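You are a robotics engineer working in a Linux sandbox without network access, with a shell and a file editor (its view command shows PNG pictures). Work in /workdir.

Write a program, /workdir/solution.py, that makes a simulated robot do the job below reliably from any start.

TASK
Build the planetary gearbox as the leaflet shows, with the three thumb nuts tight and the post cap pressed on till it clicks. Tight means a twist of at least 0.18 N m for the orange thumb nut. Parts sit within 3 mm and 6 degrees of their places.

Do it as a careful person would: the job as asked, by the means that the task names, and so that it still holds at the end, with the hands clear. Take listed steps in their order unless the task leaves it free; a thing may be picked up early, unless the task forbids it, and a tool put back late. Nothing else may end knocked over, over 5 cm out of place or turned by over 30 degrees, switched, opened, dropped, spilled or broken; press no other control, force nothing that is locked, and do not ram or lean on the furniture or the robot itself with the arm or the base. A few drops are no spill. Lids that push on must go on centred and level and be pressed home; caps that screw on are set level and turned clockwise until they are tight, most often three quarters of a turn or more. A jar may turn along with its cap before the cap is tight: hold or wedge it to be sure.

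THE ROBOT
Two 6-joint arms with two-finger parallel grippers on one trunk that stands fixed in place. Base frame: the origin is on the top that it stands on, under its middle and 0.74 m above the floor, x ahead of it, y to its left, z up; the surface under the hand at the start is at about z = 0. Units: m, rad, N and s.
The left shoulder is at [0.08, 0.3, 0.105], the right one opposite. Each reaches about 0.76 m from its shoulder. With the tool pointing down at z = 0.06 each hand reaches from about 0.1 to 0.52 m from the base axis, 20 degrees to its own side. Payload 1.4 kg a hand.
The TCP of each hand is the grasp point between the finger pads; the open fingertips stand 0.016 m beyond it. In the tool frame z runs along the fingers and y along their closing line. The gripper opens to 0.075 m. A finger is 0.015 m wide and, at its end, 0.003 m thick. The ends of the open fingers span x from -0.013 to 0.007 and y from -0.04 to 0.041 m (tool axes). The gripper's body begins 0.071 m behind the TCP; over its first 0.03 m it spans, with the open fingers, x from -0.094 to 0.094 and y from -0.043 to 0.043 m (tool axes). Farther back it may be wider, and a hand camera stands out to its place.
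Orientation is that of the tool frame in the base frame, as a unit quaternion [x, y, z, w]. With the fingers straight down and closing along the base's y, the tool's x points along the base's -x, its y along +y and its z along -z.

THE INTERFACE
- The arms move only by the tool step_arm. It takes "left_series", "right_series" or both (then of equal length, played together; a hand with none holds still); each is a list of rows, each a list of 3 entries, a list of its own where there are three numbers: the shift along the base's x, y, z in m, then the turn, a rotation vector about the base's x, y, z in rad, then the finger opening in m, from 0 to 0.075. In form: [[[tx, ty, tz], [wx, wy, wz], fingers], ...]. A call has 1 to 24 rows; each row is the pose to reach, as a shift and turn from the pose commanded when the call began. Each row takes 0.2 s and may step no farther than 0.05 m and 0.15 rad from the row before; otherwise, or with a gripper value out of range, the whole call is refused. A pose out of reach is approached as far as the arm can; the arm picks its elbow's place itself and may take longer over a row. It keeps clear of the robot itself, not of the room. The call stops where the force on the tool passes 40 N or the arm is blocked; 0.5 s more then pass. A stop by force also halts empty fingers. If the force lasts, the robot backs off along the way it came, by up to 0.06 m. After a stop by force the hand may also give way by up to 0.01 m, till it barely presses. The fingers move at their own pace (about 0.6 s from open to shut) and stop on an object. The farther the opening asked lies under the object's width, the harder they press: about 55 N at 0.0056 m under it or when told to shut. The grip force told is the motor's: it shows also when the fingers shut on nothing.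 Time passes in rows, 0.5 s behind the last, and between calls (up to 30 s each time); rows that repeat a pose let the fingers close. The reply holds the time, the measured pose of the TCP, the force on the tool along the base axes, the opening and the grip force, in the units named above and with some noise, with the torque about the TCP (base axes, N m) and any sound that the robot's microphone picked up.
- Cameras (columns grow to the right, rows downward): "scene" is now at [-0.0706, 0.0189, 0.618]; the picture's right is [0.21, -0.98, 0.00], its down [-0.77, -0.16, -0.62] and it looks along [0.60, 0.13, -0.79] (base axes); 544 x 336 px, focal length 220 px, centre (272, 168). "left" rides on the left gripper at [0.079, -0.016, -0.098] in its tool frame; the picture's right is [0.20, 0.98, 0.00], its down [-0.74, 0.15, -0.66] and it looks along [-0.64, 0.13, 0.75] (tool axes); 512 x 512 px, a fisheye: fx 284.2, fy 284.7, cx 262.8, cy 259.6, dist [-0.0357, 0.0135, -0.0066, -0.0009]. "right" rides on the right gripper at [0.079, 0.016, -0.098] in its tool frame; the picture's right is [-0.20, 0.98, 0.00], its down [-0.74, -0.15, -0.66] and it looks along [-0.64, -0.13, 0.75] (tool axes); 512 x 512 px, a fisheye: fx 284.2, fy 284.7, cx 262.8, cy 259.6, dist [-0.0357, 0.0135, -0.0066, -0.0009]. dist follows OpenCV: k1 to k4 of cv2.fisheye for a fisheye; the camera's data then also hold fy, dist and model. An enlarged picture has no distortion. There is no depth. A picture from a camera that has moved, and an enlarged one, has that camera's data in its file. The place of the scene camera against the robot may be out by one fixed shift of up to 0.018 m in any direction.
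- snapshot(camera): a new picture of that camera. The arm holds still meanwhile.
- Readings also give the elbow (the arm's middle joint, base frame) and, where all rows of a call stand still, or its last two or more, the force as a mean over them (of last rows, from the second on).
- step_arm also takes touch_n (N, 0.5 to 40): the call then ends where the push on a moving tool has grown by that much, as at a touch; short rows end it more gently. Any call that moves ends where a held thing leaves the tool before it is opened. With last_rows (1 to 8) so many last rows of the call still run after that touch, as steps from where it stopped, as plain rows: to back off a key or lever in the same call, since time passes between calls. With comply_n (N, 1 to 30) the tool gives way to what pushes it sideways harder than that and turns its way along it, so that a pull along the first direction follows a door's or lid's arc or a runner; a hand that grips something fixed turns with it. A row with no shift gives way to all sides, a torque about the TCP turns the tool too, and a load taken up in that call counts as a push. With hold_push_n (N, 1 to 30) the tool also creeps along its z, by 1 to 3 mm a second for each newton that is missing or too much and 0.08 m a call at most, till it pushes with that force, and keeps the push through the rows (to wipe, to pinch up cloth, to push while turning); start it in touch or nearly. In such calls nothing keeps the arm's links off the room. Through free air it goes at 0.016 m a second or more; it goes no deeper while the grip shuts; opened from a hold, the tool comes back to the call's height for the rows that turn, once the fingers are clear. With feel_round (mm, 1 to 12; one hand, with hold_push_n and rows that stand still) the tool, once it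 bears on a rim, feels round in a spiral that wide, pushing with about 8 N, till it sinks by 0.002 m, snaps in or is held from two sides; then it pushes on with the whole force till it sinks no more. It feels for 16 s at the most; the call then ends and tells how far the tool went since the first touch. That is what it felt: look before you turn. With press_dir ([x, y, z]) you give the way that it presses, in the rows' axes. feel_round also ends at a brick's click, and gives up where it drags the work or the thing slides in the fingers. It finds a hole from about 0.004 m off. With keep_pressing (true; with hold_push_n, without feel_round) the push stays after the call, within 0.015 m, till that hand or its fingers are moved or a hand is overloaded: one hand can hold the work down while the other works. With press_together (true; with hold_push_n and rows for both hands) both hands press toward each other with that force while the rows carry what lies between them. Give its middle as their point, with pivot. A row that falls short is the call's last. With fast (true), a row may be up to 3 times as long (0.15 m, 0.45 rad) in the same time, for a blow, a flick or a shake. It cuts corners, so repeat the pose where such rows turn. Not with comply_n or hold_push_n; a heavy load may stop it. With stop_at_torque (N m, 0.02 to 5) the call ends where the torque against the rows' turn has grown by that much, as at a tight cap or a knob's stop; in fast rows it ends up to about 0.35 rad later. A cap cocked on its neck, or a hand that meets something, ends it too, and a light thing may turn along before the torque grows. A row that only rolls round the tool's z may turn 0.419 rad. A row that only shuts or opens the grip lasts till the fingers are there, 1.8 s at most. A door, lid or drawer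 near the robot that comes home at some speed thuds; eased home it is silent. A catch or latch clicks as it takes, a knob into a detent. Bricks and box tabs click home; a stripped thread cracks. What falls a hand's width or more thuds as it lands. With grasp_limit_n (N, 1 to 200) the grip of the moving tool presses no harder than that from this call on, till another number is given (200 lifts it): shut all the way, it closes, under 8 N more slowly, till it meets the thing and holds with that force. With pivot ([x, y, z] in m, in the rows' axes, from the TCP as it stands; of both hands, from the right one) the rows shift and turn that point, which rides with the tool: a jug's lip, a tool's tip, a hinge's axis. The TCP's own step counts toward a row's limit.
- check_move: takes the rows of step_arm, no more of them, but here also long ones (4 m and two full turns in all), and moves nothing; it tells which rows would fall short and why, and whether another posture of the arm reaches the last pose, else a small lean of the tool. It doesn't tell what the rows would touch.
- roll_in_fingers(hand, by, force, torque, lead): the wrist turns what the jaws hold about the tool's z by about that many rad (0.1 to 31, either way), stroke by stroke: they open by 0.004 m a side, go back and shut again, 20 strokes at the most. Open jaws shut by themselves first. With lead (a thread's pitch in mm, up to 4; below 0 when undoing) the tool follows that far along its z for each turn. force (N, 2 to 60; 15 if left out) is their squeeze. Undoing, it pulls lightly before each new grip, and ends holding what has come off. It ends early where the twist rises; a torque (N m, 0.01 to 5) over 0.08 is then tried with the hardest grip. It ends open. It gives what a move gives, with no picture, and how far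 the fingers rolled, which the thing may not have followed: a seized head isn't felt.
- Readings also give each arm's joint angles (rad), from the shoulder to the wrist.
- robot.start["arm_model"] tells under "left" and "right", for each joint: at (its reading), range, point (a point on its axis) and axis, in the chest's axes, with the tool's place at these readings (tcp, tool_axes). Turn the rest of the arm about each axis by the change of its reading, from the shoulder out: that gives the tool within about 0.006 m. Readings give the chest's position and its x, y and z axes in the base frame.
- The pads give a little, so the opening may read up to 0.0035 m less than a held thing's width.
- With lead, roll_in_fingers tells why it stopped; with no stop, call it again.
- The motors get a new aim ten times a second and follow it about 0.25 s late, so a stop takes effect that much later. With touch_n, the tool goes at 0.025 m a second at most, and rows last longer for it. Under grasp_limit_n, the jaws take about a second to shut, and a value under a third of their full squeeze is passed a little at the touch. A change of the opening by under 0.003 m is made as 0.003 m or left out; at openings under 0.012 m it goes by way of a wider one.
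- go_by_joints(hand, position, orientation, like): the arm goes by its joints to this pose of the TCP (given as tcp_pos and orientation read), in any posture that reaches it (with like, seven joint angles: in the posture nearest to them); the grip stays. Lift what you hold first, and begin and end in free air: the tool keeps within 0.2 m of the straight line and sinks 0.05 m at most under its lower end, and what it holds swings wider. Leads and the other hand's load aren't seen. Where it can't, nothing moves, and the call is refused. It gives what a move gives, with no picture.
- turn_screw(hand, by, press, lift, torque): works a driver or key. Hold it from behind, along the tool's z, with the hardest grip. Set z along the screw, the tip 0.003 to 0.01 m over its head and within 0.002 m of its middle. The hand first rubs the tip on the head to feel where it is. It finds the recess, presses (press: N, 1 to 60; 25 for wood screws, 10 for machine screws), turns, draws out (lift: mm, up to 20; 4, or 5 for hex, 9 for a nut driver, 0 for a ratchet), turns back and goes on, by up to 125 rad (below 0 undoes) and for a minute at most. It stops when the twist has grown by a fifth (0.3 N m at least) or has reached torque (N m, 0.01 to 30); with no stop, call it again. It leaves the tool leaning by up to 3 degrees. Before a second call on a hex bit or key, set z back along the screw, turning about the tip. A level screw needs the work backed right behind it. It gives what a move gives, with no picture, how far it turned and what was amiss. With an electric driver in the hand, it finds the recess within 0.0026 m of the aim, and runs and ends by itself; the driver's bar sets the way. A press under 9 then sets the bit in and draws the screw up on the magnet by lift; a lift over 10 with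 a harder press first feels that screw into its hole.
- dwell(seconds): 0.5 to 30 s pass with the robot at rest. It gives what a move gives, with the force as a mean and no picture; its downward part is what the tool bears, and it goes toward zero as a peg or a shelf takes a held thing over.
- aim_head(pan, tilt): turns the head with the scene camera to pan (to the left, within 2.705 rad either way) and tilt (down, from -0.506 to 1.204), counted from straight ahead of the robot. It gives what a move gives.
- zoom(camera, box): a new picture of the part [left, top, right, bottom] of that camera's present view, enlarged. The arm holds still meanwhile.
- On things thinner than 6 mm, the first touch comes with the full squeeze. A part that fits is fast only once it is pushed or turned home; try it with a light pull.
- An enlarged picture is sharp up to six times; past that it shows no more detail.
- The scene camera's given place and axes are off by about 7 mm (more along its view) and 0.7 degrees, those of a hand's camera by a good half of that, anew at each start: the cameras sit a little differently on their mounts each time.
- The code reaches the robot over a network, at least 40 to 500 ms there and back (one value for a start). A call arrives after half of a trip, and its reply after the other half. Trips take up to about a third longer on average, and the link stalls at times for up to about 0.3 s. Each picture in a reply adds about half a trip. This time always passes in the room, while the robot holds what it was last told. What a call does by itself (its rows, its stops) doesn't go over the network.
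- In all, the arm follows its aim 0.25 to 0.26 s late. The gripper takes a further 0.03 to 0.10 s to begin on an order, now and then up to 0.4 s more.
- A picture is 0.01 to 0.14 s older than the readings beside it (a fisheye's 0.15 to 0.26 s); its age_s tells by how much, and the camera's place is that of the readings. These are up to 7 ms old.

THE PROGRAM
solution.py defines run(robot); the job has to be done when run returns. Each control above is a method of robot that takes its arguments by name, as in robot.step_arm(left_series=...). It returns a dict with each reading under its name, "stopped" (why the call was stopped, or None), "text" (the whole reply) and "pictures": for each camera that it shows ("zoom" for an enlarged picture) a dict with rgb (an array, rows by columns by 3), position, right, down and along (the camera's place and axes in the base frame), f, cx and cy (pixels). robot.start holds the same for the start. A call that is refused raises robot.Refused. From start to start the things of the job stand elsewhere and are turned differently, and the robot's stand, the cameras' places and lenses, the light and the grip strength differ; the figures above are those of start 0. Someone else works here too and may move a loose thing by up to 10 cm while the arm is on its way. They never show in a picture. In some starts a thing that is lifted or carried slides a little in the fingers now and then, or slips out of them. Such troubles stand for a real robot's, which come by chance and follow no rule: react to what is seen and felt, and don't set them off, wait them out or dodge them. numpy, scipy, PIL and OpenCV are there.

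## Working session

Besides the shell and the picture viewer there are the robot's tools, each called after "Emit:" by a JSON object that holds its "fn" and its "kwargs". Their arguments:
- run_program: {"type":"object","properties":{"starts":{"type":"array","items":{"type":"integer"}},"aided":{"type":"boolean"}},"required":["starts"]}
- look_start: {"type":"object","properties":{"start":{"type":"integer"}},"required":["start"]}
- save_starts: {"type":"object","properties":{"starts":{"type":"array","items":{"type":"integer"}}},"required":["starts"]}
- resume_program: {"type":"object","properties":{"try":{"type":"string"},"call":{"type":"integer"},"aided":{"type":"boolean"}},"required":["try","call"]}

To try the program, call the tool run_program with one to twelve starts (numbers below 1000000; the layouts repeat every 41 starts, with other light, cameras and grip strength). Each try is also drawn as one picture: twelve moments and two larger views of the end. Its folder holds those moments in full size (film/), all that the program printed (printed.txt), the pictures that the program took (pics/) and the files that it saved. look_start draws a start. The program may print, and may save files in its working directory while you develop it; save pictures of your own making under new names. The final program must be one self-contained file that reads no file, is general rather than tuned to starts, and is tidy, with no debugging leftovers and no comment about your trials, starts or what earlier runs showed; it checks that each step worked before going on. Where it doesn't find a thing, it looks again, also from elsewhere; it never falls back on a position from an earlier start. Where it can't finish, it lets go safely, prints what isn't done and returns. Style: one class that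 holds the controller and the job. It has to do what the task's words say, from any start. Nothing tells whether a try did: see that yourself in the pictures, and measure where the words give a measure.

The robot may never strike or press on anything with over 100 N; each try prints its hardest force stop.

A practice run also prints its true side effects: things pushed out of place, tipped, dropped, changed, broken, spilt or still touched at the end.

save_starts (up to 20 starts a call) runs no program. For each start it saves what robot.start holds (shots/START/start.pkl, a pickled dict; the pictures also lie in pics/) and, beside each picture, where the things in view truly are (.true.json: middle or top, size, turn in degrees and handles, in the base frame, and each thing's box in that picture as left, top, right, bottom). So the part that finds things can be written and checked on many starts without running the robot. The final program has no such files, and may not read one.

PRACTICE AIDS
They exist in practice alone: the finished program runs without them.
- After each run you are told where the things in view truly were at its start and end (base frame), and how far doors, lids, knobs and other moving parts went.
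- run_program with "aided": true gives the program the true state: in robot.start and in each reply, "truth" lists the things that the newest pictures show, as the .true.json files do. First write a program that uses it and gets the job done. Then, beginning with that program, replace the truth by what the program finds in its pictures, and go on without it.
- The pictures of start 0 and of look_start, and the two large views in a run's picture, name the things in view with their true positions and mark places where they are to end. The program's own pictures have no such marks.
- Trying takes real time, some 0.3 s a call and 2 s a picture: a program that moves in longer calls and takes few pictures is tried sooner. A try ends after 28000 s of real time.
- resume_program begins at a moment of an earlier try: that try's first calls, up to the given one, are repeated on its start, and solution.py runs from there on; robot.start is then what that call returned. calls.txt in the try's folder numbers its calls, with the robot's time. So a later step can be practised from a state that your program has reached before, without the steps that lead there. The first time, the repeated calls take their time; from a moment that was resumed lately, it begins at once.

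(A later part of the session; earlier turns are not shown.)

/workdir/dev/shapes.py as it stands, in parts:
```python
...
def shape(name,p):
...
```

```bash
cd /workdir; cat src/e_arm.py src/g_room.py src/h_find.py dev/harness.py dev/stub_full.py dev/lib.py dev/show.sh dev/tr.py dev/fits.py
```

```text
# ---------------------------------------------------------------- arm kinematics
# Joint angles: turn of the foot, shoulder, elbow, wrist pitch, wrist side, roll; alike for both arms.

OPEN, STIFFNESS = 0.075, 3500.0
JOINT_PLAY = np.array([0.0018, 0.0035, 0.003, 0.0065, 0.007, 0.008])
JOINT_WEIGHT = np.array([1.0, 1.5, 1.5, 1.0, 1.0, 0.6])
MOST_MISS = np.r_[[1.5 * MM] * 3, [0.015] * 3]
PARKED = np.array([0.0, -0.5, 1.25, 0.9, 0.0, 0.0])


def read_pose(reply, side):
    return pose(reply[side + '_tcp_pos'], Rotation.from_quat(reply[side + '_orientation']).as_matrix())


def arm_geometry(start, side):
    """Link lengths and joint limits from the robot's own model of an arm."""
    model, real = start['arm_model'][side], [0, 1, 3, 4, 5, 6]
    points = np.array(model['point'])[real] + start['chest position']
    axes, at = unit(np.array(model['axis'])[real]), np.array(model['at'])[real]
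    tool = np.array(model['tool_axes'])
    tcp = np.array(model['tcp']) + start['chest position']
    signs = np.sign([axes[0, 2], 1, 1, 1, axes[4] @ tool[0], axes[5] @ tool[2]])
    wrist = points[4] + axes[4] * ((points[5] - points[4]) @ axes[4])
    upper, fore = points[2] - points[1], points[3] - points[2]
    bend = np.arccos(unit(upper) @ unit(fore)) - at[2]
    limits = (np.array(model['range'])[real] - [[0], [0], [-bend], [bend], [np.pi / 2], [0]]) * signs[:, None]
    return SimpleNamespace(
        foot=np.r_[points[0, :2], points[1, 2]], shoulder=np.linalg.norm((points[1] - points[0])[:2]),
        upper=np.linalg.norm(upper), fore=np.linalg.norm(fore), wrist=np.linalg.norm(wrist - points[3]),
        hand=tool @ (tcp - wrist), low=limits.min(1), high=limits.max(1),
        camera=inverse(read_pose(start, side)) @ camera_pose(start['pictures'][side]))


def link_frames(arm, angles):
    """Frames at the shoulder, the elbow, the wrist's pitch joint, the wrist's centre and the TCP."""
    frame = pose(arm.foot, turn((0, 0, angles[0]))) @ pose((arm.shoulder, 0, 0), turn((0, angles[1], 0)))
    frames = [frame]
    for shift, rotation in (((0, 0, arm.upper), turn((0, angles[2], 0))), ((0, 0, arm.fore), turn((0, angles[3], 0))),
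                            ((0, 0, arm.wrist), turn((angles[4], 0, 0)) @ turn((0, 0, angles[5]))), (arm.hand, None)):
        frames.append(frames[-1] @ pose(shift, rotation))
    return frames


def forward(arm, angles):
    return link_frames(arm, angles)[-1]


def backward(arm, tool):
    """Joint angles for a pose of the TCP, or None where the links are too short."""
    wrist = tool[:3, 3] - tool[:3, :3] @ arm.hand - arm.foot
    heading = np.arctan2(wrist[1], wrist[0])
    local = turn((0, 0, -heading)) @ tool[:3, :3]
    pitch = np.arctan2(local[0, 2], local[2, 2]) % (2 * np.pi)
    out = np.hypot(wrist[0], wrist[1]) - arm.shoulder - arm.wrist * np.sin(pitch)
    rise = wrist[2] - arm.wrist * np.cos(pitch)
    cosine = (out ** 2 + rise ** 2 - arm.upper ** 2 - arm.fore ** 2) / (2 * arm.upper * arm.fore)
    if abs(cosine) > 1:
        return None
    elbow = np.arccos(cosine)
    shoulder = np.arctan2(out, rise) - np.arctan2(arm.fore * np.sin(elbow), arm.upper + arm.fore * cosine)
    return np.array([heading, shoulder, elbow, pitch - shoulder - elbow,
                     -np.arcsin(local[1, 2]), np.arctan2(local[1, 0], local[1, 1])])


def jacobian(shape, angles, point):
    """How a point that rides with the tool shifts and turns with each joint."""
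    frames = [true_tool(shape, angles + 1e-5 * joint) @ pose(point) for joint in np.eye(7, 6)]
    return np.array([difference(frame, frames[6]) / 1e-5 for frame in frames[:6]]).T


def hand_pose(position, yaw, tilt):
    """The fingers point down, tilted away from the camera's side toward the heading yaw."""
    return pose(position, turn((0, 0, yaw)) @ turn((0, np.pi - tilt, 0)))


def zoom_box(picture, point, half):
    """The box of a hand camera's picture whose enlargement shows that much round a point of the camera's frame."""
    depth = max(point[2], 0.3 * np.linalg.norm(point))
    centre, half = point[:2] / depth, min(half * np.linalg.norm(point) / depth ** 2, 0.8)
    size, wanted = np.array(picture['rgb'].shape[1::-1]), np.r_[centre - half, centre + half]
    box = np.tile(project(picture, np.r_[centre, 1.0]), 2) + [-20, -20, 20, 20]
    for _ in range(30):
        corners = rays(picture, box[[[0, 1], [2, 1], [0, 3], [2, 3]]] - 0.5)
        corners = corners[:, :2] / np.maximum(corners[:, 2:], 0.1)
        box += (wanted - np.r_[corners.min(0), corners.max(0)]) * picture['f'] * 0.6 / (1 + 1.5 * np.max(wanted ** 2))
        box = np.clip(box, [0, 0, 20, 20], np.r_[size - 20, size])
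        box[2:] = np.maximum(box[2:], box[:2] + 20)
    return [round(float(edge), 1) for edge in box]


# ---------------------------------------------------------------- clearance

def table_spots(near, far, right, left):
    return np.stack(np.meshgrid(np.arange(near, far, 0.035), np.arange(right, left, 0.035), 0), -1).reshape(-1, 3)


def relief(bodies, centre, half, cell):
    """For each millimetre of height, the level distance to anything that high, round a centre."""
    low, count = np.asarray(centre[:2]) - half, int(2 * half / cell)
    heights = np.zeros((count, count), np.uint8)
    for model, frame in bodies:
        points = apply(frame, model.skin)
        index = np.floor((points[:, :2] - low) / cell).astype(int)
        inside = np.all((index >= 0) & (index < count), 1)
        np.maximum.at(heights, tuple(index[inside].T), np.clip(np.rint(points[inside, 2] / MM), 0, 250).astype(np.uint8))
    heights = cv2.morphologyEx(heights, cv2.MORPH_CLOSE, np.ones((2, 2), np.uint8), borderValue=0)
    levels = np.unique(heights)
    layers = [cv2.distanceTransform(np.uint8(heights <= level), cv2.DIST_L2, 5) for level in levels]
    return SimpleNamespace(low=low, cell=cell, layers=(np.minimum(layers, 0.05 / cell) - 0.5) * cell,
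                           layer_at=np.searchsorted(levels, np.arange(256), 'right') - 1)


def room_in(land, points):
    """The least level distance from some points to the things that reach as high as they are."""
    index = np.clip(((points[:, :2] - land.low) / land.cell).astype(int), 0, land.layers.shape[1] - 1)
    layer = land.layer_at[np.clip(points[:, 2] / MM, 0, 255).astype(int)]
    return float(land.layers[layer, index[:, 0], index[:, 1]].min())


HAND_BALLS = np.array([[-44, 0, -115, 34], [-44, 0, -165, 38], [-68, 30, -72, 34], [-68, -30, -72, 34],
                       [-18, 32, -68, 32], [-18, -32, -68, 32], [-15, 0, -25, 36], [0, 0, 0, 20], [35, 0, -120, 18]]) * MM


def arm_balls(shape, angles):
    """Rows of x, y, z and radius that hold the foot and the upper arm, the forearm, and the hand of an arm."""
    shoulder, elbow, pitch, _, tool = shape.stand @ np.array(link_frames(shape, angles * shape.gain + shape.offset))
    column = [[*shape.foot[:2], z, 0.048] for z in (0.03, 0.07, 0.11)]
    column += [[*shape.foot[:2] + (0, y), 0, 0.036] for y in (-0.075, -0.04, 0.04, 0.075)]
    upper = np.linspace([*shoulder[:3, 3], 0.036], [*elbow[:3, 3], 0.046], 7)
    fore = np.linspace([*apply(elbow, (-0.045, 0, 0)), 0.048], [*pitch[:3, 3], 0.042], 7)
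    motor = [[*apply(pitch, (out, 0, shape.wrist)), 0.04] for out in (-0.065, 0)]
    camera = [[*apply(tool @ shape.camera, (0, 0, -0.015)), 0.022]]
    return np.r_[column, upper], fore, np.r_[motor, np.c_[apply(tool, HAND_BALLS[:, :3]), HAND_BALLS[:, 3]], camera]


def ball_gap(some, others):
    return np.min(np.linalg.norm(some[:, None, :3] - others[:, :3], axis=2) - some[:, None, 3] - others[:, 3])


def wrist_place(shape, angles):
    """The wrist's level distance from the foot, and its height."""
    wrist = link_frames(shape, angles)[3][:3, 3]
    return np.linalg.norm((wrist - shape.foot)[:2]), wrist[2]


def with_wrist_at(shape, angles, out, height):
    """A posture like the given one, with the wrist at that distance from the foot and that height, or None."""
    for pitch in np.arange(min(angles[1:4].sum(), np.pi), 2.0, -0.08):
        rotation = turn((0, pitch, 0))
        lifted = backward(shape, pose(np.r_[shape.foot[:2] + (out, 0), height] + rotation @ shape.hand, rotation))
        if lifted is not None and joint_room(shape, lifted) > 0.05:
            return np.r_[angles[0], lifted[1:4], angles[4:]]
    return None


def along_path(corners):
    """A function from 0 to 1 that runs through some postures."""
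    corners = np.array(corners)
    marks = np.r_[0, np.cumsum(np.linalg.norm(np.diff(corners, axis=0) * JOINT_WEIGHT, axis=1) + 1e-6)]
    return lambda share: np.array([np.interp(share * marks[-1], marks, column) for column in corners.T])


# ---------------------------------------------------------------- finding parts by their colours
# A colour is the logarithm of red over green, of blue over green and of green, against the mat's; with deviations.

COLOURS = {
    'mat': ((0, 0, -0.1), (0.03, 0.03, 0.35)),
    'wood': ((0.2, -0.24, -0.2), (0.035, 0.055, 0.4)),
    'plain': ((0.1, -0.085, -0.4), (0.035, 0.05, 0.5)),
    'blue': ((-0.28, 0.38, -1.0), (0.12, 0.12, 0.45)),
    'yellow': ((0.27, -0.9, -0.3), (0.07, 0.2, 0.4)),
    'green': ((-0.42, -0.44, -0.5), (0.16, 0.14, 0.45)),
    'orange': ((0.68, -0.65, -0.5), (0.13, 0.2, 0.35)),
    'red': ((0.8, -0.14, -1.1), (0.22, 0.1, 0.45)),
}
LABELS = {name: number for number, name in enumerate([*COLOURS, 'dark'])}


def surroundings(values, size):
    """The median round each cell of a map, over a square of that many cells."""
    coarse = np.uint8(np.clip(values[::2, ::2] * 50 + 128, 0, 255))
    return (cv2.resize(cv2.medianBlur(coarse, int(size / 4) * 2 + 1), values.shape[::-1]) - 127.5) / 50


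def colour_labels(shades, cell):
    """For each cell of a map, the number of its colour. Plain and dark are also judged against the surroundings."""
    red, green, blue = cv2.split(shades)
    labels = np.argmin([sum(((channel - middle) / spread) ** 2 / 2 + float(np.log(spread)) for channel, middle, spread
                            in zip((red - green, blue - green, green), *colour)) for colour in COLOURS.values()], 0)
    paler = red - blue < surroundings(red - blue, 0.07 / cell) - 0.07
    labels[paler & (labels == LABELS['wood'])] = LABELS['plain']
    shade = surroundings(green, 0.07 / cell) - green
    labels[(shade > 0.15) & (red - green > 0.025) & (labels == LABELS['mat'])] = LABELS['plain']
    labels[(shade > np.where(labels == LABELS['plain'], 0.45, 0.7)) & (labels <= LABELS['plain'])] = LABELS['dark']
    return labels


def floor_map(view, tint, centre, half, cell, blockers):
    """The colours of a view, cast onto the table round a centre. What is hidden or out of view is -1."""
    low, steps = np.asarray(centre[:2]) - half, np.arange(int(2 * half / cell)) * cell
    ground = np.stack(np.broadcast_arrays(low[0] + steps[:, None], low[1] + steps, 0.0), -1)
    local = apply(inverse(view.frame), ground)
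    pixels = project(view.picture, local)
    shown = (unit(local)[..., 2] > 0.55) & np.all((pixels >= 0) & (pixels < view.size), -1)
    coarse = ground[::4, ::4]
    free = np.uint8(unhidden(view, coarse.reshape(-1, 3), blockers).reshape(coarse.shape[:2]))
    shown &= cv2.erode(free, np.ones((2, 2)), anchor=(0, 0)).repeat(4, 0).repeat(4, 1)[:len(steps), :len(steps)] > 0
    labels = colour_labels(sample(log_colours(view.picture, 0.8), pixels) - tint.astype(np.float32), cell)
    return SimpleNamespace(low=low, cell=cell, eye=view.frame[:3, 3], labels=np.where(shown, labels, -1))


def shadow_match(floor, signs, kind, frame, reach):
    """Slide a part's outline, as cast onto the table, over the map. Returns how well it fits at best, and where."""
    points = apply(frame, kind.dots)
    cast = floor.eye[:2] + (points[:, :2] - floor.eye[:2]) * floor.eye[2] / (floor.eye[2] - points[:, 2:])
    cells = np.rint((cast - floor.low) / floor.cell).astype(int)
    band, slack = int(np.ceil(4 * MM / floor.cell)), int(reach / floor.cell)
    corner = cells.min(0) - band - 1
    shadow = np.zeros(cells.max(0) - corner + band + 2, np.uint8)
    shadow[tuple((cells - corner).T)] = 1
    shadow = cv2.morphologyEx(shadow, cv2.MORPH_CLOSE, np.ones((3, 3), np.uint8))
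    around = cv2.dilate(shadow, cv2.getStructuringElement(cv2.MORPH_ELLIPSE, (2 * band + 1,) * 2)) - shadow
    template = (0.6 * shadow / shadow.sum() - 0.4 * around / around.sum()).astype(np.float32)
    shift = np.float32([[1, 0, slack - corner[1]], [0, 1, slack - corner[0]]])
    window = cv2.warpAffine(signs, shift, (shadow.shape[1] + 2 * slack, shadow.shape[0] + 2 * slack))
    scores = cv2.matchTemplate(window, template, cv2.TM_CCORR)
    best = np.array(np.unravel_index(np.argmax(scores), scores.shape))
    return scores.max(), pose(np.r_[(best - slack) * floor.cell * (1 - kind.height / 2 / floor.eye[2]), 0]) @ frame


def sightings(floor, kind):
    """Scores and poses of what looks like this kind of part on a map, the best first."""
    own = np.isin(floor.labels, [LABELS[name] for name in kind.colours])
    signs = np.where(floor.labels < 0, 0, 2 * own - 1).astype(np.float32)
    key = np.uint8(own if kind.colours[0] == 'plain' else floor.labels == LABELS[kind.colours[0]])
    key = cv2.morphologyEx(cv2.morphologyEx(key, cv2.MORPH_CLOSE, np.ones((2, 2))), cv2.MORPH_OPEN,
                           np.ones((int(np.ceil(kind.thinnest / floor.cell)),) * 2))
    _, _, stats, centres = cv2.connectedComponentsWithStats(key)
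    areas, found = stats[1:, 4] * floor.cell ** 2 / kind.area, []
    for centre in centres[1:][(areas > 0.15) & (areas < 8)]:
        spot = floor.low + centre[::-1] * floor.cell
        spot += (floor.eye[:2] - spot) * kind.height / 3 / floor.eye[2]
        yaws = np.arange(0, kind.outline_period, 0.2) if kind.outline_period else [0.0]
        score, frame = max((shadow_match(floor, signs, kind, upright(*spot, 0, yaw), 0.01 + 0.5 * kind.radius)
                            for yaw in yaws), key=lambda match: match[0])
        if score < 0.25:
            continue
        yaws = np.linspace(-0.15, 0.15, 7) if kind.outline_period else [0.0]
        found.append(max((shadow_match(floor, signs, kind, frame @ upright(0, 0, 0, yaw), 0.008) for yaw in yaws),
                         key=lambda match: match[0]))
    return sorted(found, key=lambda match: -match[0])
exec(open('/workdir/dev/lib.py').read())
import time,copy
from rec import Rec
cv2.setNumThreads(1)
np.set_printoptions(precision=1,suppress=True,linewidth=220)
def fmt(x):
    if isinstance(x,np.ndarray) and x.shape==(4,4): return '(%.1f %.1f %.1f y%.1f t%.1f)'%(*x[:3,3]*1e3,np.degrees(yaw_of(x)),np.degrees(tilt_of(x)))
    if isinstance(x,np.ndarray) and x.shape==(6,): return '[%.1f %.1f %.1f|%.1f %.1f %.1f]'%(*x[:3]*1e3,*np.degrees(x[3:]))
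    if isinstance(x,(float,np.floating)): return '%.4g'%x
    if isinstance(x,SimpleNamespace) or (isinstance(x,list) and x and isinstance(x[0],tuple)): return ''
    return str(x)
class Dev(GearboxBuilder):
    def note(s,*a):
        R=s.robot;n=len(R.log)-1+R.offset
        R.notes.write('%d %s\n'%(n,' '.join(fmt(x) for x in a)));R.notes.flush()
        if len(a)>5 and isinstance(a[2],SimpleNamespace):
            names={id(k.model):k.name for k in s.kinds.values()};names.update({id(m):i for i,m in enumerate(s.gripper.blockers)})
            p=a[2].picture
            pickle.dump(dict(n=n,what=a[0],kind=a[1],picture={**p,'rgb':cv2.imencode('.png',p['rgb'])[1].tobytes()},cam=a[2].frame,frame=a[3],conf=a[4],others=[(names[id(m)],f) for m,f in a[5] if id(m) in names]),R.fits);R.fits.flush()
    def state(s):
        def P(p): return None if p is None else {**vars(p),'kind':p.kind.name}
        return copy.deepcopy(dict(arms={k:{**{x:y for x,y in vars(a).items() if x!='blank'},'held':P(a.held)} for k,a in s.arms.items()},mat=s.mat,base=P(s.base),loose=[P(p) for p in s.loose],mounted=[P(p) for p in s.mounted],grid_shift=s.grid_shift,random=s.random))
    def restore(s,d):
        def P(p): return None if p is None else SimpleNamespace(**{**p,'kind':s.kinds[p['kind']]})
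        s.arms={k:SimpleNamespace(**{**vars(s.arms[k]),**a,'held':P(a['held'])}) for k,a in d['arms'].items()}
        s.mat,s.grid_shift,s.random=d['mat'],d['grid_shift'],d['random'];s.base=P(d['base']);s.loose=[P(p) for p in d['loose']];s.mounted=[P(p) for p in d['mounted']]
    def checkpoint(s,label):
        R=s.robot;n=len(R.log)-1+R.offset;R.states[n]=s.state();s.note('CHECKPOINT',label,'t=',R.t,'real',time.time()-R.t0,'cpu',time.process_time())
    def mount(s,*step):
        s.checkpoint(step[0]);return super().mount(*step)
def begin(robot,resume=None):
    R=Rec(robot);R.offset=0;R.notes=open('notes.txt','w');R.fits=open('fits.pkl','wb');R.states={};R.t0=time.time()
    if resume:
        R.offset=resume[1];d=pickle.load(open('/workdir/runs/%s/states.pkl'%resume[0],'rb'));R.start=d['start'];g=Dev(R);g.restore(d[resume[1]])
        R.states={k:v for k,v in d.items() if k!='start' and k<=resume[1]}
    else: g=Dev(R)
    return g
def end(g):
    R=g.robot;g.checkpoint('END')
    import resource;g.note('mem MB',resource.getrusage(resource.RUSAGE_SELF).ru_maxrss/1024)
    pickle.dump({'start':R.start,**R.states},open('states.pkl','wb'))
    pickle.dump([(fn,kw,{k:v for k,v in r.items() if k!='pictures'}) for fn,kw,r in R.log],open('log.pkl','wb'))
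exec(open('/workdir/dev/harness.py').read())
def run(robot):
    g=begin(robot)
    try: g.build()
    finally: end(g)
import sys,pickle,os
sys.path.insert(0,'/workdir/dev')
import glob
SRC=''.join(open(f).read() for f in sorted(glob.glob('/workdir/src/[a-y]_*.py')));BUILT='/tmp/built_%d.py'%os.getpid()
import linecache;linecache.cache[BUILT]=(len(SRC),None,SRC.splitlines(True),BUILT);exec(compile(SRC,BUILT,'exec'))
#!/bin/bash
# usage: show.sh RUN pattern
for R in $(ls -d /workdir/runs/$1 /workdir/runs/$1_* 2>/dev/null); do echo "== $(basename $R)"; grep -E "$2" $R/notes.txt | cut -c1-${3:-140}; done
import pickle,sys,numpy as np,glob
run,a,b,name=sys.argv[1],int(sys.argv[2]),int(sys.argv[3]),sys.argv[4]
L=pickle.load(open('/workdir/runs/%s/log.pkl'%run,'rb'))
off=int(sys.argv[5]) if len(sys.argv)>5 else 0
N={}
for l in open('/workdir/runs/%s/notes.txt'%run): N.setdefault(int(l.split()[0]),[]).append(l.split(' ',1)[1].strip())
for i in range(a,b+1):
    fn,kw,r=L[i-off];T=r.get('truth') or []
    base=[t for t in T if t['name']=='gearbox base'];p=[t for t in T if name in t['name']]
    p=max(p,key=lambda t:t['centre'][2]) if p else None
    f=lambda t:'%4.0f %4.0f %3.0f y%4.0f t%d'%(*np.array(t['centre'][:2])*1e3,t['foot_top_z'][0]*1e3,t['yaw'],t['tilt']) if t else '-'
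    print(i,fn[:5],'B',f(base[0] if base else None),'| P',f(p),'|',(N.get(i) or [''])[0][:80])
exec(open('/workdir/dev/lib.py').read())
from mont import monta
def load(run,only=None):
    F=[];h=open(sorted(glob.glob('/workdir/runs/%s/fits.pkl'%run)+glob.glob('/workdir/runs/%s_*/fits.pkl'%run))[0],'rb')
    while h.peek(1):
        f=pickle.load(h);F+=[x for x in (f if isinstance(f,list) else [f]) if only is None or x['n'] in only]
    for f in F: f['picture']['rgb']=cv2.imdecode(np.frombuffer(f['picture']['rgb'],np.uint8),1) if isinstance(f['picture']['rgb'],bytes) else f['picture']['rgb']
    return F
K=make_kinds();G=make_gripper()
def others_of(f): return [(G.blockers[n] if isinstance(n,int) else K[n].model,p) for n,p in f['others']]
def draw(f,frame=None,im=None,col=(255,0,255)):
    v=make_view(f['picture'],f['cam']);m=K[f['kind']].model;frame=f['frame'] if frame is None else frame
    im=np.uint8(255*(f['picture']['rgb']/255.)**0.75) if im is None else im
    idx,_=visible_edges(v,m,frame,others_of(f),350)
    for x,y in np.rint(pixels_of(v,apply(frame,m.points[idx]))).astype(int): im[y:y+2,x:x+2]=col
    return im
if __name__=='__main__':
    F=load(sys.argv[1],list(map(int,sys.argv[2].split(','))));ims=[];lab=[]
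    for n in map(int,sys.argv[2].split(',')):
        fs=[f for f in F if f['n']==n];im=None
        for f,c in zip(fs,[(255,0,255),(0,255,0),(255,255,0)]): im=draw(f,im=im,col=c)
        ims.append(im[::-1,::-1]);lab.append('%d '%n+' '.join('%s %.2f'%(f['what'],f['conf']) for f in fs))
    monta(ims,cols=int(sys.argv[3]) if len(sys.argv)>3 else 3,labels=lab,scale=float(sys.argv[4]) if len(sys.argv)>4 else 1)
```

```bash
cd /workdir; cat src/f_grid.py; cat dev/rec.py; dev/show.sh 031 'CHECK' 120 | head -120
```

```text
# ---------------------------------------------------------------- the cutting mat as a measuring grid

GRID_PITCH, GRID_BOLD, GRID_HEIGHT, MAT_LENGTH = 0.01, 5, 0.55 * MM, 0.62


def log_colours(picture, blur):
    return np.log(cv2.GaussianBlur(picture['rgb'].astype(np.float32), (0, 0), blur) + 4)


def mat_tint(picture, frame):
    """The logarithm of the blue mat's colour in a picture, or None if it hardly shows."""
    pixels = np.mgrid[:picture['rgb'].shape[1]:3, :picture['rgb'].shape[0]:3].reshape(2, -1).T
    x, y, _ = on_plane(frame, rays(picture, pixels)).T
    shades = log_colours(picture, 2)[pixels[:, 1], pixels[:, 0]]
    blueness = shades[:, 2] - shades[:, 0]
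    likely = (x > 0.15) & (x < 0.47) & (np.abs(y) < 0.4) & (blueness > -0.02) & (blueness < 0.62) & (shades[:, 1] > 4)
    if likely.sum() < 300:
        return None
    return np.median(shades[likely & (blueness > np.percentile(blueness[likely], 80) - 0.1)], 0)


def mat_pixels(picture, tint):
    shades = log_colours(picture, 2) - tint
    blueness = shades[..., 2] - shades[..., 0]
    return (blueness > -0.12) & (blueness < 0.25) & (shades[..., 1] > -0.8)


def mat_edges(views, tint):
    """The near, far and left edge of the mat and its right end, by the votes of some views; None if it is not found."""
    xs, ys = np.arange(0.0, 0.7, 0.003), np.arange(-0.4, 0.9, 0.003)
    ground = np.stack(np.broadcast_arrays(xs[:, None], ys, 0.0), -1)
    votes, seen = np.zeros((2, len(xs), len(ys)))
    for view in views:
        shown = in_view(view, ground)
        if view.picture.get('model') == 'fisheye':
            shown &= in_clear_view(apply(inverse(view.frame), ground), 0.55)
        votes += shown * sample(mat_pixels(view.picture, tint).astype(np.float32), pixels_of(view, ground))
        seen += shown
    middle = np.abs(ys) < 0.33
    rows = votes[:, middle].sum(1) / (seen[:, middle].sum(1) + 20) > 0.3
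    columns = votes[rows].sum(0) / (seen[rows].sum(0) + 20) > 0.3
    if rows.sum() < 60 or not columns.any():
        return None
    left = ys[columns].max()
    return SimpleNamespace(near=xs[rows].min(), far=xs[rows].max(), left=left, right=left - MAT_LENGTH)


def in_clear_view(points, farthest):
    """Whether points in a hand camera's frame are near enough and show ahead of the fingers."""
    return (unit(points)[..., 2] > 0.7) & (points[..., 1] < 0.05 * points[..., 2]) & (np.linalg.norm(points, axis=-1) < farthest)


def grid_ridges(picture, tint):
    """Pixels on the mat's pale lines, with the lines' normals and strengths."""
    shade = cv2.GaussianBlur(picture['rgb'][..., :2].astype(np.float32).sum(2), (0, 0), 1)
    x, y = cv2.Sobel(shade, -1, 1, 0) / 8, cv2.Sobel(shade, -1, 0, 1) / 8
    xx, yy, xy = (cv2.Sobel(shade, -1, *order) / 4 for order in ((2, 0), (0, 2), (1, 1)))
    spread = np.hypot((xx - yy) / 2, xy)
    across, along = spread - (xx + yy) / 2, spread + (xx + yy) / 2
    normals = polar(1, np.arctan2(2 * xy, xx - yy) / 2 + np.pi / 2)
    shift = (x * normals[..., 0] + y * normals[..., 1]) / np.maximum(across, 1e-3)
    on_mat = cv2.erode(mat_pixels(picture, tint).astype(np.uint8), np.ones((7, 7))) > 0
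    found = on_mat & (across > 2) & (np.abs(along) < 0.3 * across) & (np.abs(shift) < 0.5)
    return np.argwhere(found)[:, ::-1] + normals[found] * shift[found, None], normals[found], across[found]


def on_plane(frame, directions, height=0.0):
    """Where rays of a camera meet a level plane."""
    ways = directions @ frame[:3, :3].T
    return frame[:3, 3] + ways * (height - frame[2, 3]) / np.minimum(ways[..., 2:], -0.02)


def level_by_lines(frame, planes, weights, widths):
    """Turn a camera so that each line's plane of sight holds the x or the y axis. Also tells which."""
    for width in [*widths, None]:
        normals = planes @ frame[:3, :3].T
        runs = np.argmin(np.abs(normals[:, :2]), 1)
        misses = np.abs(normals[:, :2]).min(1) * np.sign(normals[np.arange(len(runs)), runs])
        if width is None:
            return frame, runs, np.abs(misses) < 0.12
        slopes = np.cross(normals, np.eye(3)[runs])
        weighted = slopes * (weights * np.exp(-(misses / width) ** 2))[:, None]
        frame = nudged(frame, np.r_[0, 0, 0, -np.linalg.solve(weighted.T @ slopes + np.eye(3), weighted.T @ misses)])


def camera_by_grid(picture, frame, span, askew=False):
    """The camera's pose by the grid between two values of y, up to whole bold squares; None if too little shows."""
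    tint = mat_tint(picture, frame)
    if tint is None:
        return None
    pixels, normals, strength = grid_ridges(picture, tint)
    sight, beside = rays(picture, pixels), rays(picture, pixels + normals)
    ground = on_plane(frame, sight)
    use = ((sight @ frame[2, :3]) < -0.4) & (ground[:, 1] > span[0]) & (ground[:, 1] < span[1])
    if use.sum() < 800:
        return None
    sight, beside, strength = sight[use], beside[use], strength[use]
    planes = unit(np.cross(sight, rays(picture, pixels + normals[:, ::-1] * [-1, 1])[use]))
    widths = np.repeat([0.2, 0.1, 0.06, 0.04, 0.04], 3) if askew else []
    frame, runs, use = level_by_lines(frame, planes, np.minimum(strength, 8), widths)
    sight, beside, strength, axis = sight[use], beside[use], strength[use], 1 - runs[use]
    rows = np.arange(len(axis))
    slant = (on_plane(frame, sight) - frame[:3, 3])[:, :2] / frame[2, 3]
    apart = np.linalg.norm(slant - np.median(slant, 0), axis=1)
    heights = frame[2, 3] + np.arange(-0.04, 0.04, 0.0004)
    waves = np.exp(2j * np.pi / GRID_PITCH * np.outer(heights, slant[rows, axis]) - (apart / 0.35) ** 2)
    waves = np.stack([waves[:, axis == k].sum(1) for k in (0, 1)], 1)
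    best = np.argmax(np.abs(waves).sum(1))
    phase = wrapped(-np.angle(waves[best]) / (2 * np.pi) * GRID_PITCH - frame[:2, 3], GRID_PITCH)
    frame = nudged(frame, np.r_[phase, heights[best] + GRID_HEIGHT - frame[2, 3], 0, 0, 0])
    for radius in np.repeat([0.3, 0.5, 0.8, 1.2, 3, 3], 3):
        ground = on_plane(frame, sight, GRID_HEIGHT)
        pixel = np.abs(on_plane(frame, beside, GRID_HEIGHT) - ground)[rows, axis] + 1e-5
        misses = wrapped(ground[rows, axis], GRID_PITCH) / pixel
        reach = ground - frame[:3, 3]
        slopes = np.eye(3)[axis] - UP * (reach[rows, axis] / reach[:, 2])[:, None]
        slopes = np.c_[slopes, np.cross(reach, slopes)] / pixel[:, None]
        use = (apart < radius) & (pixel < 0.0017)
        weighted = slopes * (use / (1 + (misses / 0.4) ** 2))[:, None]
        frame = nudged(frame, -np.linalg.solve(weighted.T @ slopes + 1e3 * np.eye(6), weighted.T @ misses))
    if min(np.sum(use & (axis == k)) for k in (0, 1)) < 200 or np.mean(np.abs(misses[use]) < 0.5) < 0.7:
        return None
    number = np.rint(ground[rows, axis] / GRID_PITCH).astype(int) % GRID_BOLD
    for k in (0, 1):
        lines = use & (axis == k)
        bold = np.bincount(number[lines], strength[lines], GRID_BOLD) / (np.bincount(number[lines], None, GRID_BOLD) + 9)
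        frame[k, 3] -= wrapped(np.argmax(bold), GRID_BOLD) * GRID_PITCH
    return frame


# ---------------------------------------------------------------- an arm's true pose
# Its errors: joint offsets (6), joint gains (6), shift and lean of the foot (6), camera mount (6), wrist length (1).

ERROR_DOUBT = np.r_[0.02, 0.03, 0.03, 0.06, 0.04, 0.04, 0.003, 0.005, 0.005, 0.005, 0.008, 0.005,
                    0.05, 0.05, 0.01, 0.02, 0.03, 1e-5, 0.003, 0.003, 0.006, 0.01, 0.01, 0.01, 0.002]
USUAL_ANGLES = np.array([0.0, 0.3, 1.5, 1.1, 0.0, 0.0])


def corrected(arm, errors):
    """The arm as it truly is."""
    shape = SimpleNamespace(**{**vars(arm), 'wrist': arm.wrist + errors[24]})
    shape.offset, shape.gain = errors[:6] - errors[6:12] * USUAL_ANGLES, 1 + errors[6:12]
    shape.stand = pose(arm.foot + errors[12:15], turn(errors[15:18])) @ pose(-arm.foot)
    shape.camera = arm.camera @ pose(errors[18:21], turn(errors[21:24]))
    shape.errors = errors
    return shape


def true_tool(shape, angles):
    return shape.stand @ forward(shape, angles * shape.gain + shape.offset)


def angles_for(shape, tool, margin=0.04):
    """The readings at which the tool truly has this pose, or None if they are not within the limits."""
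    angles = backward(shape, inverse(shape.stand) @ tool)
    if angles is None:
        return None
    angles = (angles - shape.offset) / shape.gain
    return angles if joint_room(shape, angles) > margin else None


def joint_room(shape, angles):
    """How far the nearest joint is from its limit or the elbow from being stretched."""
    return min(np.min(angles - shape.low), np.min(shape.high - angles), angles[2] - 0.25)


def fit_errors(arm, sightings, errors):
    """Errors that explain pairs of readings and camera poses by the grid, and the median miss in mm."""
    def misses(scaled, period=GRID_PITCH * GRID_BOLD):
        shape = corrected(arm, scaled * ERROR_DOUBT)
        back = inverse(shape.camera)
        steps = np.array([difference(seen @ back, true_tool(shape, angles)) for angles, seen in sightings])
        if period:
            steps[:, :2] = wrapped(steps[:, :2], period)
        return steps

    def solve(scaled, scale):
        def residuals(values):
            steps = misses(values) / scale
            return np.r_[(steps / (1 + np.sum(steps ** 2, 1, keepdims=True) / 20) ** 0.4).ravel(), values]
        return least_squares(residuals, scaled, max_nfev=25).x

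    scaled = errors / ERROR_DOUBT
    if not errors.any():
        scaled = solve(scaled, np.array([1e3, 1e3, 0.002, 0.006, 0.006, 0.006]))
        waves = np.exp(2j * np.pi * misses(scaled)[:, :2] / (GRID_PITCH * GRID_BOLD)).mean(0)
        scaled[12:14] += np.angle(waves) / (2 * np.pi) * GRID_PITCH * GRID_BOLD / ERROR_DOUBT[12:14]
        scaled = solve(scaled, np.array([0.002, 0.002, 0.001, 0.004, 0.004, 0.004]))
    scaled = solve(scaled, np.array([0.0005, 0.0005, 0.0003, 0.0015, 0.0015, 0.002]))
    return scaled * ERROR_DOUBT, np.median(np.linalg.norm(misses(scaled)[:, :3], axis=1)) / MM
import pickle
class Rec:
    """records all calls of the robot"""
    def __init__(s,robot): s.robot=robot;s.start=robot.start;s.Refused=robot.Refused;s.log=[('start',{},robot.start)];s.tag=None;s.t=0
    def __getattr__(s,fn):
        def f(**kw):
            r=getattr(s.robot,fn)(**kw);s.t=r.get('t',s.t)
            s.log.append((fn,{} if fn=='check_move' else dict(kw,tag=s.tag),{k:v for k,v in r.items() if k!='pictures'}));return r
        return f
== 031_start82
8 CHECKPOINT END t= 13.3 real 8.957 cpu 0.7667
== 031_start83
71 CHECKPOINT bearing t= 95.6 real 93.75 cpu 7.484
552 CHECKPOINT END t= 909.3 real 880.2 cpu 42.55
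== 031_start85
75 CHECKPOINT bearing t= 95.5 real 88 cpu 7.391
132 CHECKPOINT carrier t= 182.5 real 193.2 cpu 8.834
212 CHECKPOINT ring t= 293 real 308.4 cpu 11.72
300 CHECKPOINT planet t= 420.3 real 492.2 cpu 14.61
441 CHECKPOINT planet t= 507.2 real 616.9 cpu 18.54
516 CHECKPOINT planet t= 589.5 real 711.9 cpu 21.27
739 CHECKPOINT END t= 989 real 1070 cpu 35.35
== 031_start87
70 CHECKPOINT bearing t= 114.3 real 97.99 cpu 6.906
132 CHECKPOINT carrier t= 228.9 real 218.1 cpu 8.854
213 CHECKPOINT ring t= 345.7 real 336.3 cpu 10.9
278 CHECKPOINT planet t= 457.9 real 469.1 cpu 13.64
361 CHECKPOINT planet t= 576.1 real 621.6 cpu 16.71
439 CHECKPOINT planet t= 693.1 real 722.9 cpu 20.01
880 CHECKPOINT END t= 1478 real 1317 cpu 61.7
== 031_start88
85 CHECKPOINT bearing t= 121.1 real 108.8 cpu 7.881
474 CHECKPOINT END t= 702.8 real 977.2 cpu 66.4
== 031_start97
69 CHECKPOINT bearing t= 121 real 102.1 cpu 7.344
263 CHECKPOINT carrier t= 280.4 real 271.4 cpu 9.753
316 CHECKPOINT ring t= 381.5 real 379.9 cpu 11.45
422 CHECKPOINT planet t= 643.2 real 720.9 cpu 15.72
502 CHECKPOINT planet t= 798.7 real 933.2 cpu 19.86
662 CHECKPOINT planet t= 1029 real 1250 cpu 24.57
1270 CHECKPOINT sun t= 1460 real 1690 cpu 39.14
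1458 CHECKPOINT cover t= 1897 real 2407 cpu 47.33
1532 CHECKPOINT nut t= 2003 real 2566 cpu 49.13
2166 CHECKPOINT nut t= 3795 real 5708 cpu 77.68
2341 CHECKPOINT nut t= 4191 real 6450 cpu 81.99
2551 CHECKPOINT crank t= 4780 real 7775 cpu 87.31
2608 CHECKPOINT cap t= 4890 real 8046 cpu 92.05
3173 CHECKPOINT END t= 5708 real 1.024e+04 cpu 108.6
```

```bash
cd /workdir; dev/show.sh 031 'SETBACK' 110 | awk '{ $1=""; print }' | sort | uniq -c | sort -rn | head -30; ls runs | tail -30; du -sh runs
```

```text
     31  SETBACK the planet is not where it was
      4  SETBACK the nut does not go onto its pin
      2  SETBACK there is no room for the fingers at the crank
      2  SETBACK the bearing does not go onto its pin
      2  SETBACK left arm: stopped in row 7 (left hand): the force on the tool passed its limit at 66 N (the readin
      2  SETBACK left arm: stopped in row 7 (left hand): the force on the tool passed its limit at 64 N (the readin
      1  SETBACK the sun does not go onto its pin
      1  SETBACK the carrier slipped out of the fingers
      1  SETBACK the bearing is not where it was
      1  SETBACK left arm: stopped in row 9 (left hand): the force on the tool passed its limit at 48 N (the readin
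      1  SETBACK left arm: stopped in row 8 (left hand): the force on the tool passed its limit at 60 N (the readin
      1  SETBACK left arm: stopped in row 8 (left hand): the force on the tool passed its limit at 57 N (the readin
      1  SETBACK left arm: stopped in row 8 (left hand): the force on the tool passed its limit at 52 N (the readin
      1  SETBACK left arm: stopped in row 8 (left hand): the force on the tool passed its limit at 49 N (the readin
      1  SETBACK left arm: stopped in row 8 (left hand): the force on the tool passed its limit at 48 N (the readin
      1  SETBACK left arm: stopped in row 7 (left hand): the force on the tool passed its limit at 76 N (the readin
      1  SETBACK left arm: stopped in row 7 (left hand): the force on the tool passed its limit at 70 N (the readin
      1  SETBACK left arm: stopped in row 7 (left hand): the force on the tool passed its limit at 67 N (the readin
      1  SETBACK left arm: stopped in row 7 (left hand): the force on the tool passed its limit at 62 N (the readin
      1  SETBACK left arm: stopped in row 7 (left hand): the force on the tool passed its limit at 61 N (the readin
      1  SETBACK left arm: stopped in row 7 (left hand): the force on the tool passed its limit at 60 N (the readin
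      1  SETBACK left arm: stopped in row 7 (left hand): the force on the tool passed its limit at 59 N (the readin
      1  SETBACK left arm: stopped in row 7 (left hand): the force on the tool passed its limit at 54 N (the readin
      1  SETBACK left arm: stopped in row 7 (left hand): the force on the tool passed its limit at 52 N (the readin
      1  SETBACK left arm: stopped in row 7 (left hand): the force on the tool passed its limit at 50 N (the readin
      1  SETBACK left arm: stopped in row 7 (left hand): the force on the tool passed its limit at 49 N (the readin
      1  SETBACK left arm: stopped in row 6 (left hand): the force on the tool passed its limit at 63 N (the readin
      1  SETBACK left arm: stopped in row 6 (left hand): the force on the tool passed its limit at 46 N (the readin
      1  SETBACK left arm: stopped in row 5 (left hand): the force on the tool passed its limit at 67 N (the readin
      1  SETBACK left arm: stopped in row 5 (left hand): the force on the tool passed its limit at 54 N (the readin
015_start46
016_start46
017_start46
018_start46
019_start46
020_start46
021_start46
022_start46
023_start46
024_start46
025_start87
026_start87
027_start0
028_start0
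029_start82
029_start83
029_start85
029_start87
029_start88
029_start97
030_start87
031_start82
031_start83
031_start85
031_start87
031_start88
031_start97
032_start87
032_start88
032_start97
2.3G	runs
```

```bash
cd /workdir; dev/show.sh 031 'on pin' 150 | head -70; dev/show.sh 031_start88 'SETBACK|examine bearing' 150 | head
```

```text
== 031_start82
== 031_start83
== 031_start85
132 on pin bearing  (304.0 329.7 10.5 y-89.3 t0.1) 0.7027  [-0.1 0.0 0.2|-0.1 0.0 0.1]
212 on pin carrier  (304.6 328.6 19.6 y-91.2 t0.3) 0.739  [0.3 -0.6 0.5|-0.1 0.3 -1.7]
300 on pin ring  (304.9 329.6 10.3 y-89.3 t0.1) 0.6773  [0.4 0.4 0.3|-0.1 0.0 -0.0]
441 on pin planet  (274.4 329.1 22.8 y-84.9 t0.1) 0.4244  [0.3 0.2 -3.7|-0.0 0.0 4.4]
516 on pin planet  (319.5 302.2 24.7 y-83.8 t0.3) 0.5018  [-0.3 -0.8 -2.0|0.3 -0.1 5.8]
564 on pin planet  (319.2 354.2 26.5 y-89.6 t0.0) 0.3  None
== 031_start87
132 on pin bearing  (301.6 196.4 9.5 y-97.7 t0.1) 0.6736  [0.0 0.3 -0.4|-0.1 0.0 0.4]
213 on pin carrier  (301.8 197.0 19.6 y-98.6 t0.3) 0.7416  [-0.1 0.4 0.5|-0.1 0.4 -0.3]
278 on pin ring  (302.5 196.6 10.2 y-97.4 t0.1) 0.6496  [-0.0 -0.1 0.1|-0.1 -0.0 0.6]
361 on pin planet  (272.5 201.1 27.6 y-99.0 t0.4) 0.5543  [0.0 0.0 1.0|-0.2 -0.3 -1.0]
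439 on pin planet  (313.2 168.6 27.6 y-94.2 t0.3) 0.6148  [0.0 0.2 0.9|0.3 -0.2 4.0]
== 031_start88
== 031_start97
263 on pin bearing  (320.8 183.6 9.8 y-86.1 t0.0) 0.731  [-0.1 -0.4 -0.4|-0.0 0.0 -0.2]
316 on pin carrier  (321.0 183.5 19.7 y-86.8 t0.1) 0.787  [0.0 -0.3 0.4|0.1 -0.0 -0.8]
422 on pin ring  (322.2 185.3 10.4 y-85.8 t0.0) 0.6808  [0.3 0.5 0.3|-0.0 -0.0 0.0]
502 on pin planet  (291.5 181.8 27.0 y-62.2 t0.2) 0.5205  [0.1 -0.8 0.5|-0.0 -0.2 23.5]
662 on pin planet  (338.5 160.4 27.7 y-84.1 t0.1) 0.6075  [0.1 0.4 1.1|0.0 -0.0 1.7]
1270 on pin planet  (333.2 212.6 27.6 y-58.9 t0.1) 0.5727  [-0.7 0.6 0.9|-0.0 -0.1 26.9]
1458 on pin sun  (321.1 183.7 26.9 y-86.5 t0.1) 0.6644  [-0.3 0.0 0.4|-0.0 -0.1 -0.6]
1532 on pin cover  (321.4 184.5 57.9 y-86.4 t0.1) 0.8122  [0.1 -0.1 -0.1|0.0 0.0 -0.5]
2004 on pin nut  (382.4 188.3 72.4 y-75.4 t0.1) 0.7452  [-0.1 0.1 6.3|-0.0 0.0 10.5]
2119 on pin nut  (383.4 189.4 66.1 y-66.1 t0.1) 0.709  [0.1 -0.3 0.2|0.1 0.0 20.4]
2166 on pin nut  (382.9 188.0 66.0 y-73.5 t0.1) 0.7322  [0.5 -0.0 0.1|0.0 0.1 13.3]
2212 on pin nut  (287.3 237.6 72.3 y-87.3 t0.1) 0.756  [-0.1 -0.3 6.2|-0.0 -0.1 -0.4]
2341 on pin nut  (287.4 239.0 66.2 y-80.0 t0.1) 0.7259  [0.2 0.0 0.1|-0.0 0.0 7.3]
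2433 on pin nut  (292.7 131.5 72.2 y-69.0 t0.2) 0.7333  [-0.3 -0.1 6.0|-0.1 -0.1 18.5]
2551 on pin nut  (291.5 132.0 66.2 y-89.3 t0.1) 0.7503  [0.1 -0.1 0.2|0.0 0.0 -1.5]
2592 on pin crank  (320.4 185.9 72.8 y-87.0 t0.0) 0.3535  [-0.2 -0.1 4.9|-0.0 0.1 0.9]
2600 on pin crank  (320.6 185.8 72.8 y-88.2 t0.1) 0.3847  [-0.5 -0.5 5.2|0.1 -0.1 -0.6]
2608 on pin crank  (321.1 186.4 69.4 y-89.1 t0.1) 0.3923  [-0.3 -0.4 1.8|0.1 -0.1 -1.5]
2653 on pin cap  (320.7 186.7 79.3 y-87.0 t0.1) 0.6908  [-0.1 -0.1 2.8|0.1 -0.1 0.5]
2676 on pin cap  (321.0 186.5 79.3 y-87.7 t0.1) 0.6821  [-0.1 0.0 2.6|0.1 -0.0 -0.1]
2699 on pin cap  (321.0 186.5 79.2 y-87.7 t0.1) 0.6633  [-0.0 -0.2 2.5|0.1 -0.1 0.1]
2722 on pin cap  (320.5 185.9 79.3 y-87.7 t0.1) 0.6798  [-0.1 -0.0 2.7|0.1 -0.0 0.1]
2745 on pin cap  (320.9 186.4 79.0 y-88.0 t0.1) 0.6965  [0.0 -0.1 2.5|0.0 -0.0 -0.3]
2767 on pin cap  (321.0 186.4 79.2 y-87.6 t0.1) 0.6768  [-0.1 0.0 2.6|0.1 -0.1 0.2]
2789 on pin cap  (321.1 186.9 79.0 y-88.1 t0.1) 0.6699  [-0.0 -0.2 2.4|0.1 -0.1 -0.4]
2811 on pin cap  (321.2 186.6 79.0 y-87.7 t0.1) 0.6554  [0.0 -0.2 2.4|0.1 -0.1 0.1]
2833 on pin cap  (320.7 186.1 79.4 y-87.8 t0.2) 0.6715  [-0.1 -0.0 2.7|0.1 -0.1 0.1]
2856 on pin cap  (320.9 186.3 79.2 y-87.8 t0.2) 0.6485  [-0.0 -0.1 2.4|0.1 -0.1 0.1]
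2878 on pin cap  (321.1 186.9 78.9 y-88.1 t0.2) 0.678  [-0.0 -0.2 2.5|0.1 -0.1 -0.3]
2901 on pin cap  (321.1 186.5 78.8 y-87.9 t0.2) 0.6662  [0.1 -0.2 2.3|0.1 -0.1 -0.1]
2923 on pin cap  (321.2 186.8 79.4 y-87.9 t0.2) 0.6532  [-0.1 0.0 2.6|0.1 -0.1 -0.2]
2946 on pin cap  (320.6 186.0 79.2 y-87.8 t0.1) 0.666  [-0.1 -0.0 2.5|0.1 -0.1 -0.0]
2969 on pin cap  (321.2 186.9 79.2 y-88.1 t0.2) 0.6734  [-0.1 -0.2 2.5|0.1 -0.1 -0.3]
2991 on pin cap  (321.2 187.0 79.1 y-87.6 t0.2) 0.6619  [-0.1 -0.1 2.5|0.1 -0.1 0.1]
3013 on pin cap  (321.2 187.0 79.4 y-87.7 t0.1) 0.6671  [-0.1 -0.0 2.7|0.1 -0.1 0.0]
3036 on pin cap  (320.8 186.6 79.3 y-87.7 t0.2) 0.6709  [-0.1 -0.0 2.6|0.1 -0.1 0.0]
3059 on pin cap  (320.8 185.7 79.4 y-88.1 t0.2) 0.6649  [-0.1 -0.0 2.6|0.1 -0.1 -0.2]
3081 on pin cap  (320.7 186.1 79.0 y-88.4 t0.1) 0.6796  [0.0 -0.2 2.6|0.1 -0.1 -0.4]
3103 on pin cap  (321.1 186.2 79.2 y-87.9 t0.2) 0.6678  [-0.1 -0.1 2.5|0.1 -0.1 -0.1]
3126 on pin cap  (320.6 186.1 78.7 y-88.0 t0.2) 0.6587  [-0.0 -0.2 2.3|0.1 -0.1 -0.1]
3149 on pin cap  (321.3 187.0 79.3 y-87.7 t0.2) 0.6707  [-0.1 -0.1 2.6|0.1 -0.1 0.0]
== 031_start88
55 examine bearing  (147.8 214.5 0.0 y-0.8 t0.0) 0.7256  0.7635
161 examine bearing  (147.4 215.8 -0.0 y-0.8 t0.0) 0.7362  0.7819
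250 SETBACK the bearing does not go onto its pin
258 SETBACK left arm: stopped in row 8 (left hand): the force on the tool passed its limit at 48 N (the readings are from after the stop); the command
265 SETBACK left arm: stopped in row 9 (left hand): the force on the tool passed its limit at 48 N (the readings are from after the stop); the command
273 SETBACK left arm: stopped in row 8 (left hand): the force on the tool passed its limit at 57 N (the readings are from after the stop); the command
280 SETBACK left arm: stopped in row 7 (left hand): the force on the tool passed its limit at 62 N (the readings are from after the stop); the command
290 SETBACK left arm: stopped in row 8 (left hand): the force on the tool passed its limit at 49 N (the readings are from after the stop); the command
299 SETBACK left arm: stopped in row 7 (left hand): the force on the tool passed its limit at 49 N (the readings are from after the stop); the command
```

```bash
cd /workdir; python dev/fits.py 031_start85 441,516,564 3 0.8; cp /tmp/m.png /tmp/m1.png; python dev/fits.py 031_start97 2592,2600,2608 3 0.8; python - <<E
import cv2,numpy as np
a=cv2.imread('/tmp/m1.png');b=cv2.imread('/tmp/m.png');w=max(a.shape[1],b.shape[1])
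cv2.imwrite('/tmp/m.png',np.vstack([np.pad(x,((0,0),(0,w-x.shape[1]),(0,0))) for x in (a,b)]))
E
```

```text
(no output)
```

View /tmp/m.png

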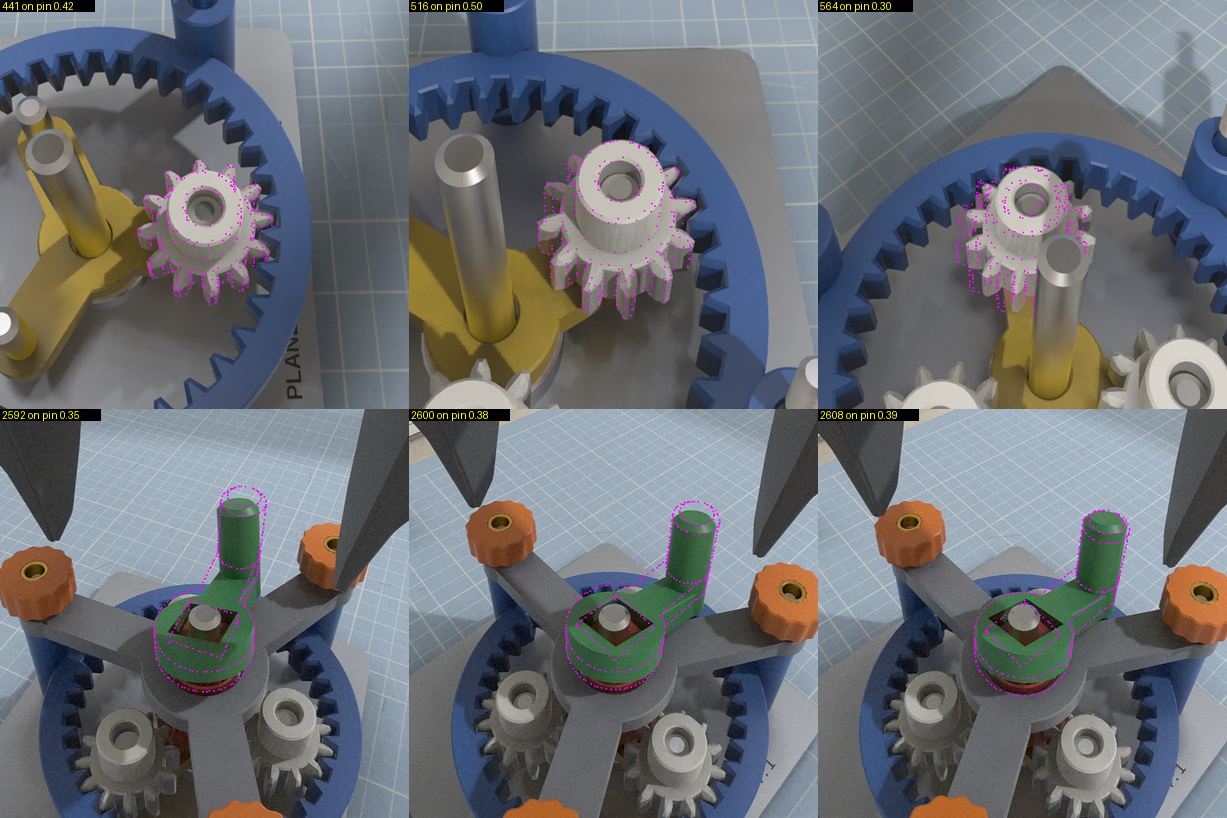

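```bash
cd /workdir; dev/show.sh 031 'swing' 150 | awk 'NR%3==0' | head -50
```

```text
== 031_start85
488 swing carrier  (304.8 328.9 19.6 y-91.5 t0.0) 0.741  [0.5 0.1 0.0|0.0 -0.0 -0.4]
540 swing carrier  (303.9 329.2 20.0 y-91.6 t0.0) 0.681  [-0.3 -0.1 -0.0|0.0 -0.0 -0.1]
338 swing carrier  (302.6 197.2 19.6 y-98.3 t0.0) 0.7235  [0.2 0.5 0.0|-0.0 0.0 -0.0]
== 031_start88
461 swing carrier  (320.6 183.4 19.8 y-86.7 t0.0) 0.834  [0.2 -0.3 0.0|0.0 -0.0 -0.0]
614 swing carrier  (320.4 184.2 19.5 y-84.1 t0.0) 0.8063  [-0.3 0.1 -0.0|0.0 -0.0 0.0]
1243 swing carrier  (320.1 182.7 19.5 y-83.8 t0.0) 0.7466  [-0.3 -0.3 -0.0|0.0 0.0 -0.6]
2574 swing sun  (320.5 186.1 27.3 y-89.0 t0.0) 0.6257  [-0.1 0.0 -0.0|0.0 0.0 -1.2]
```

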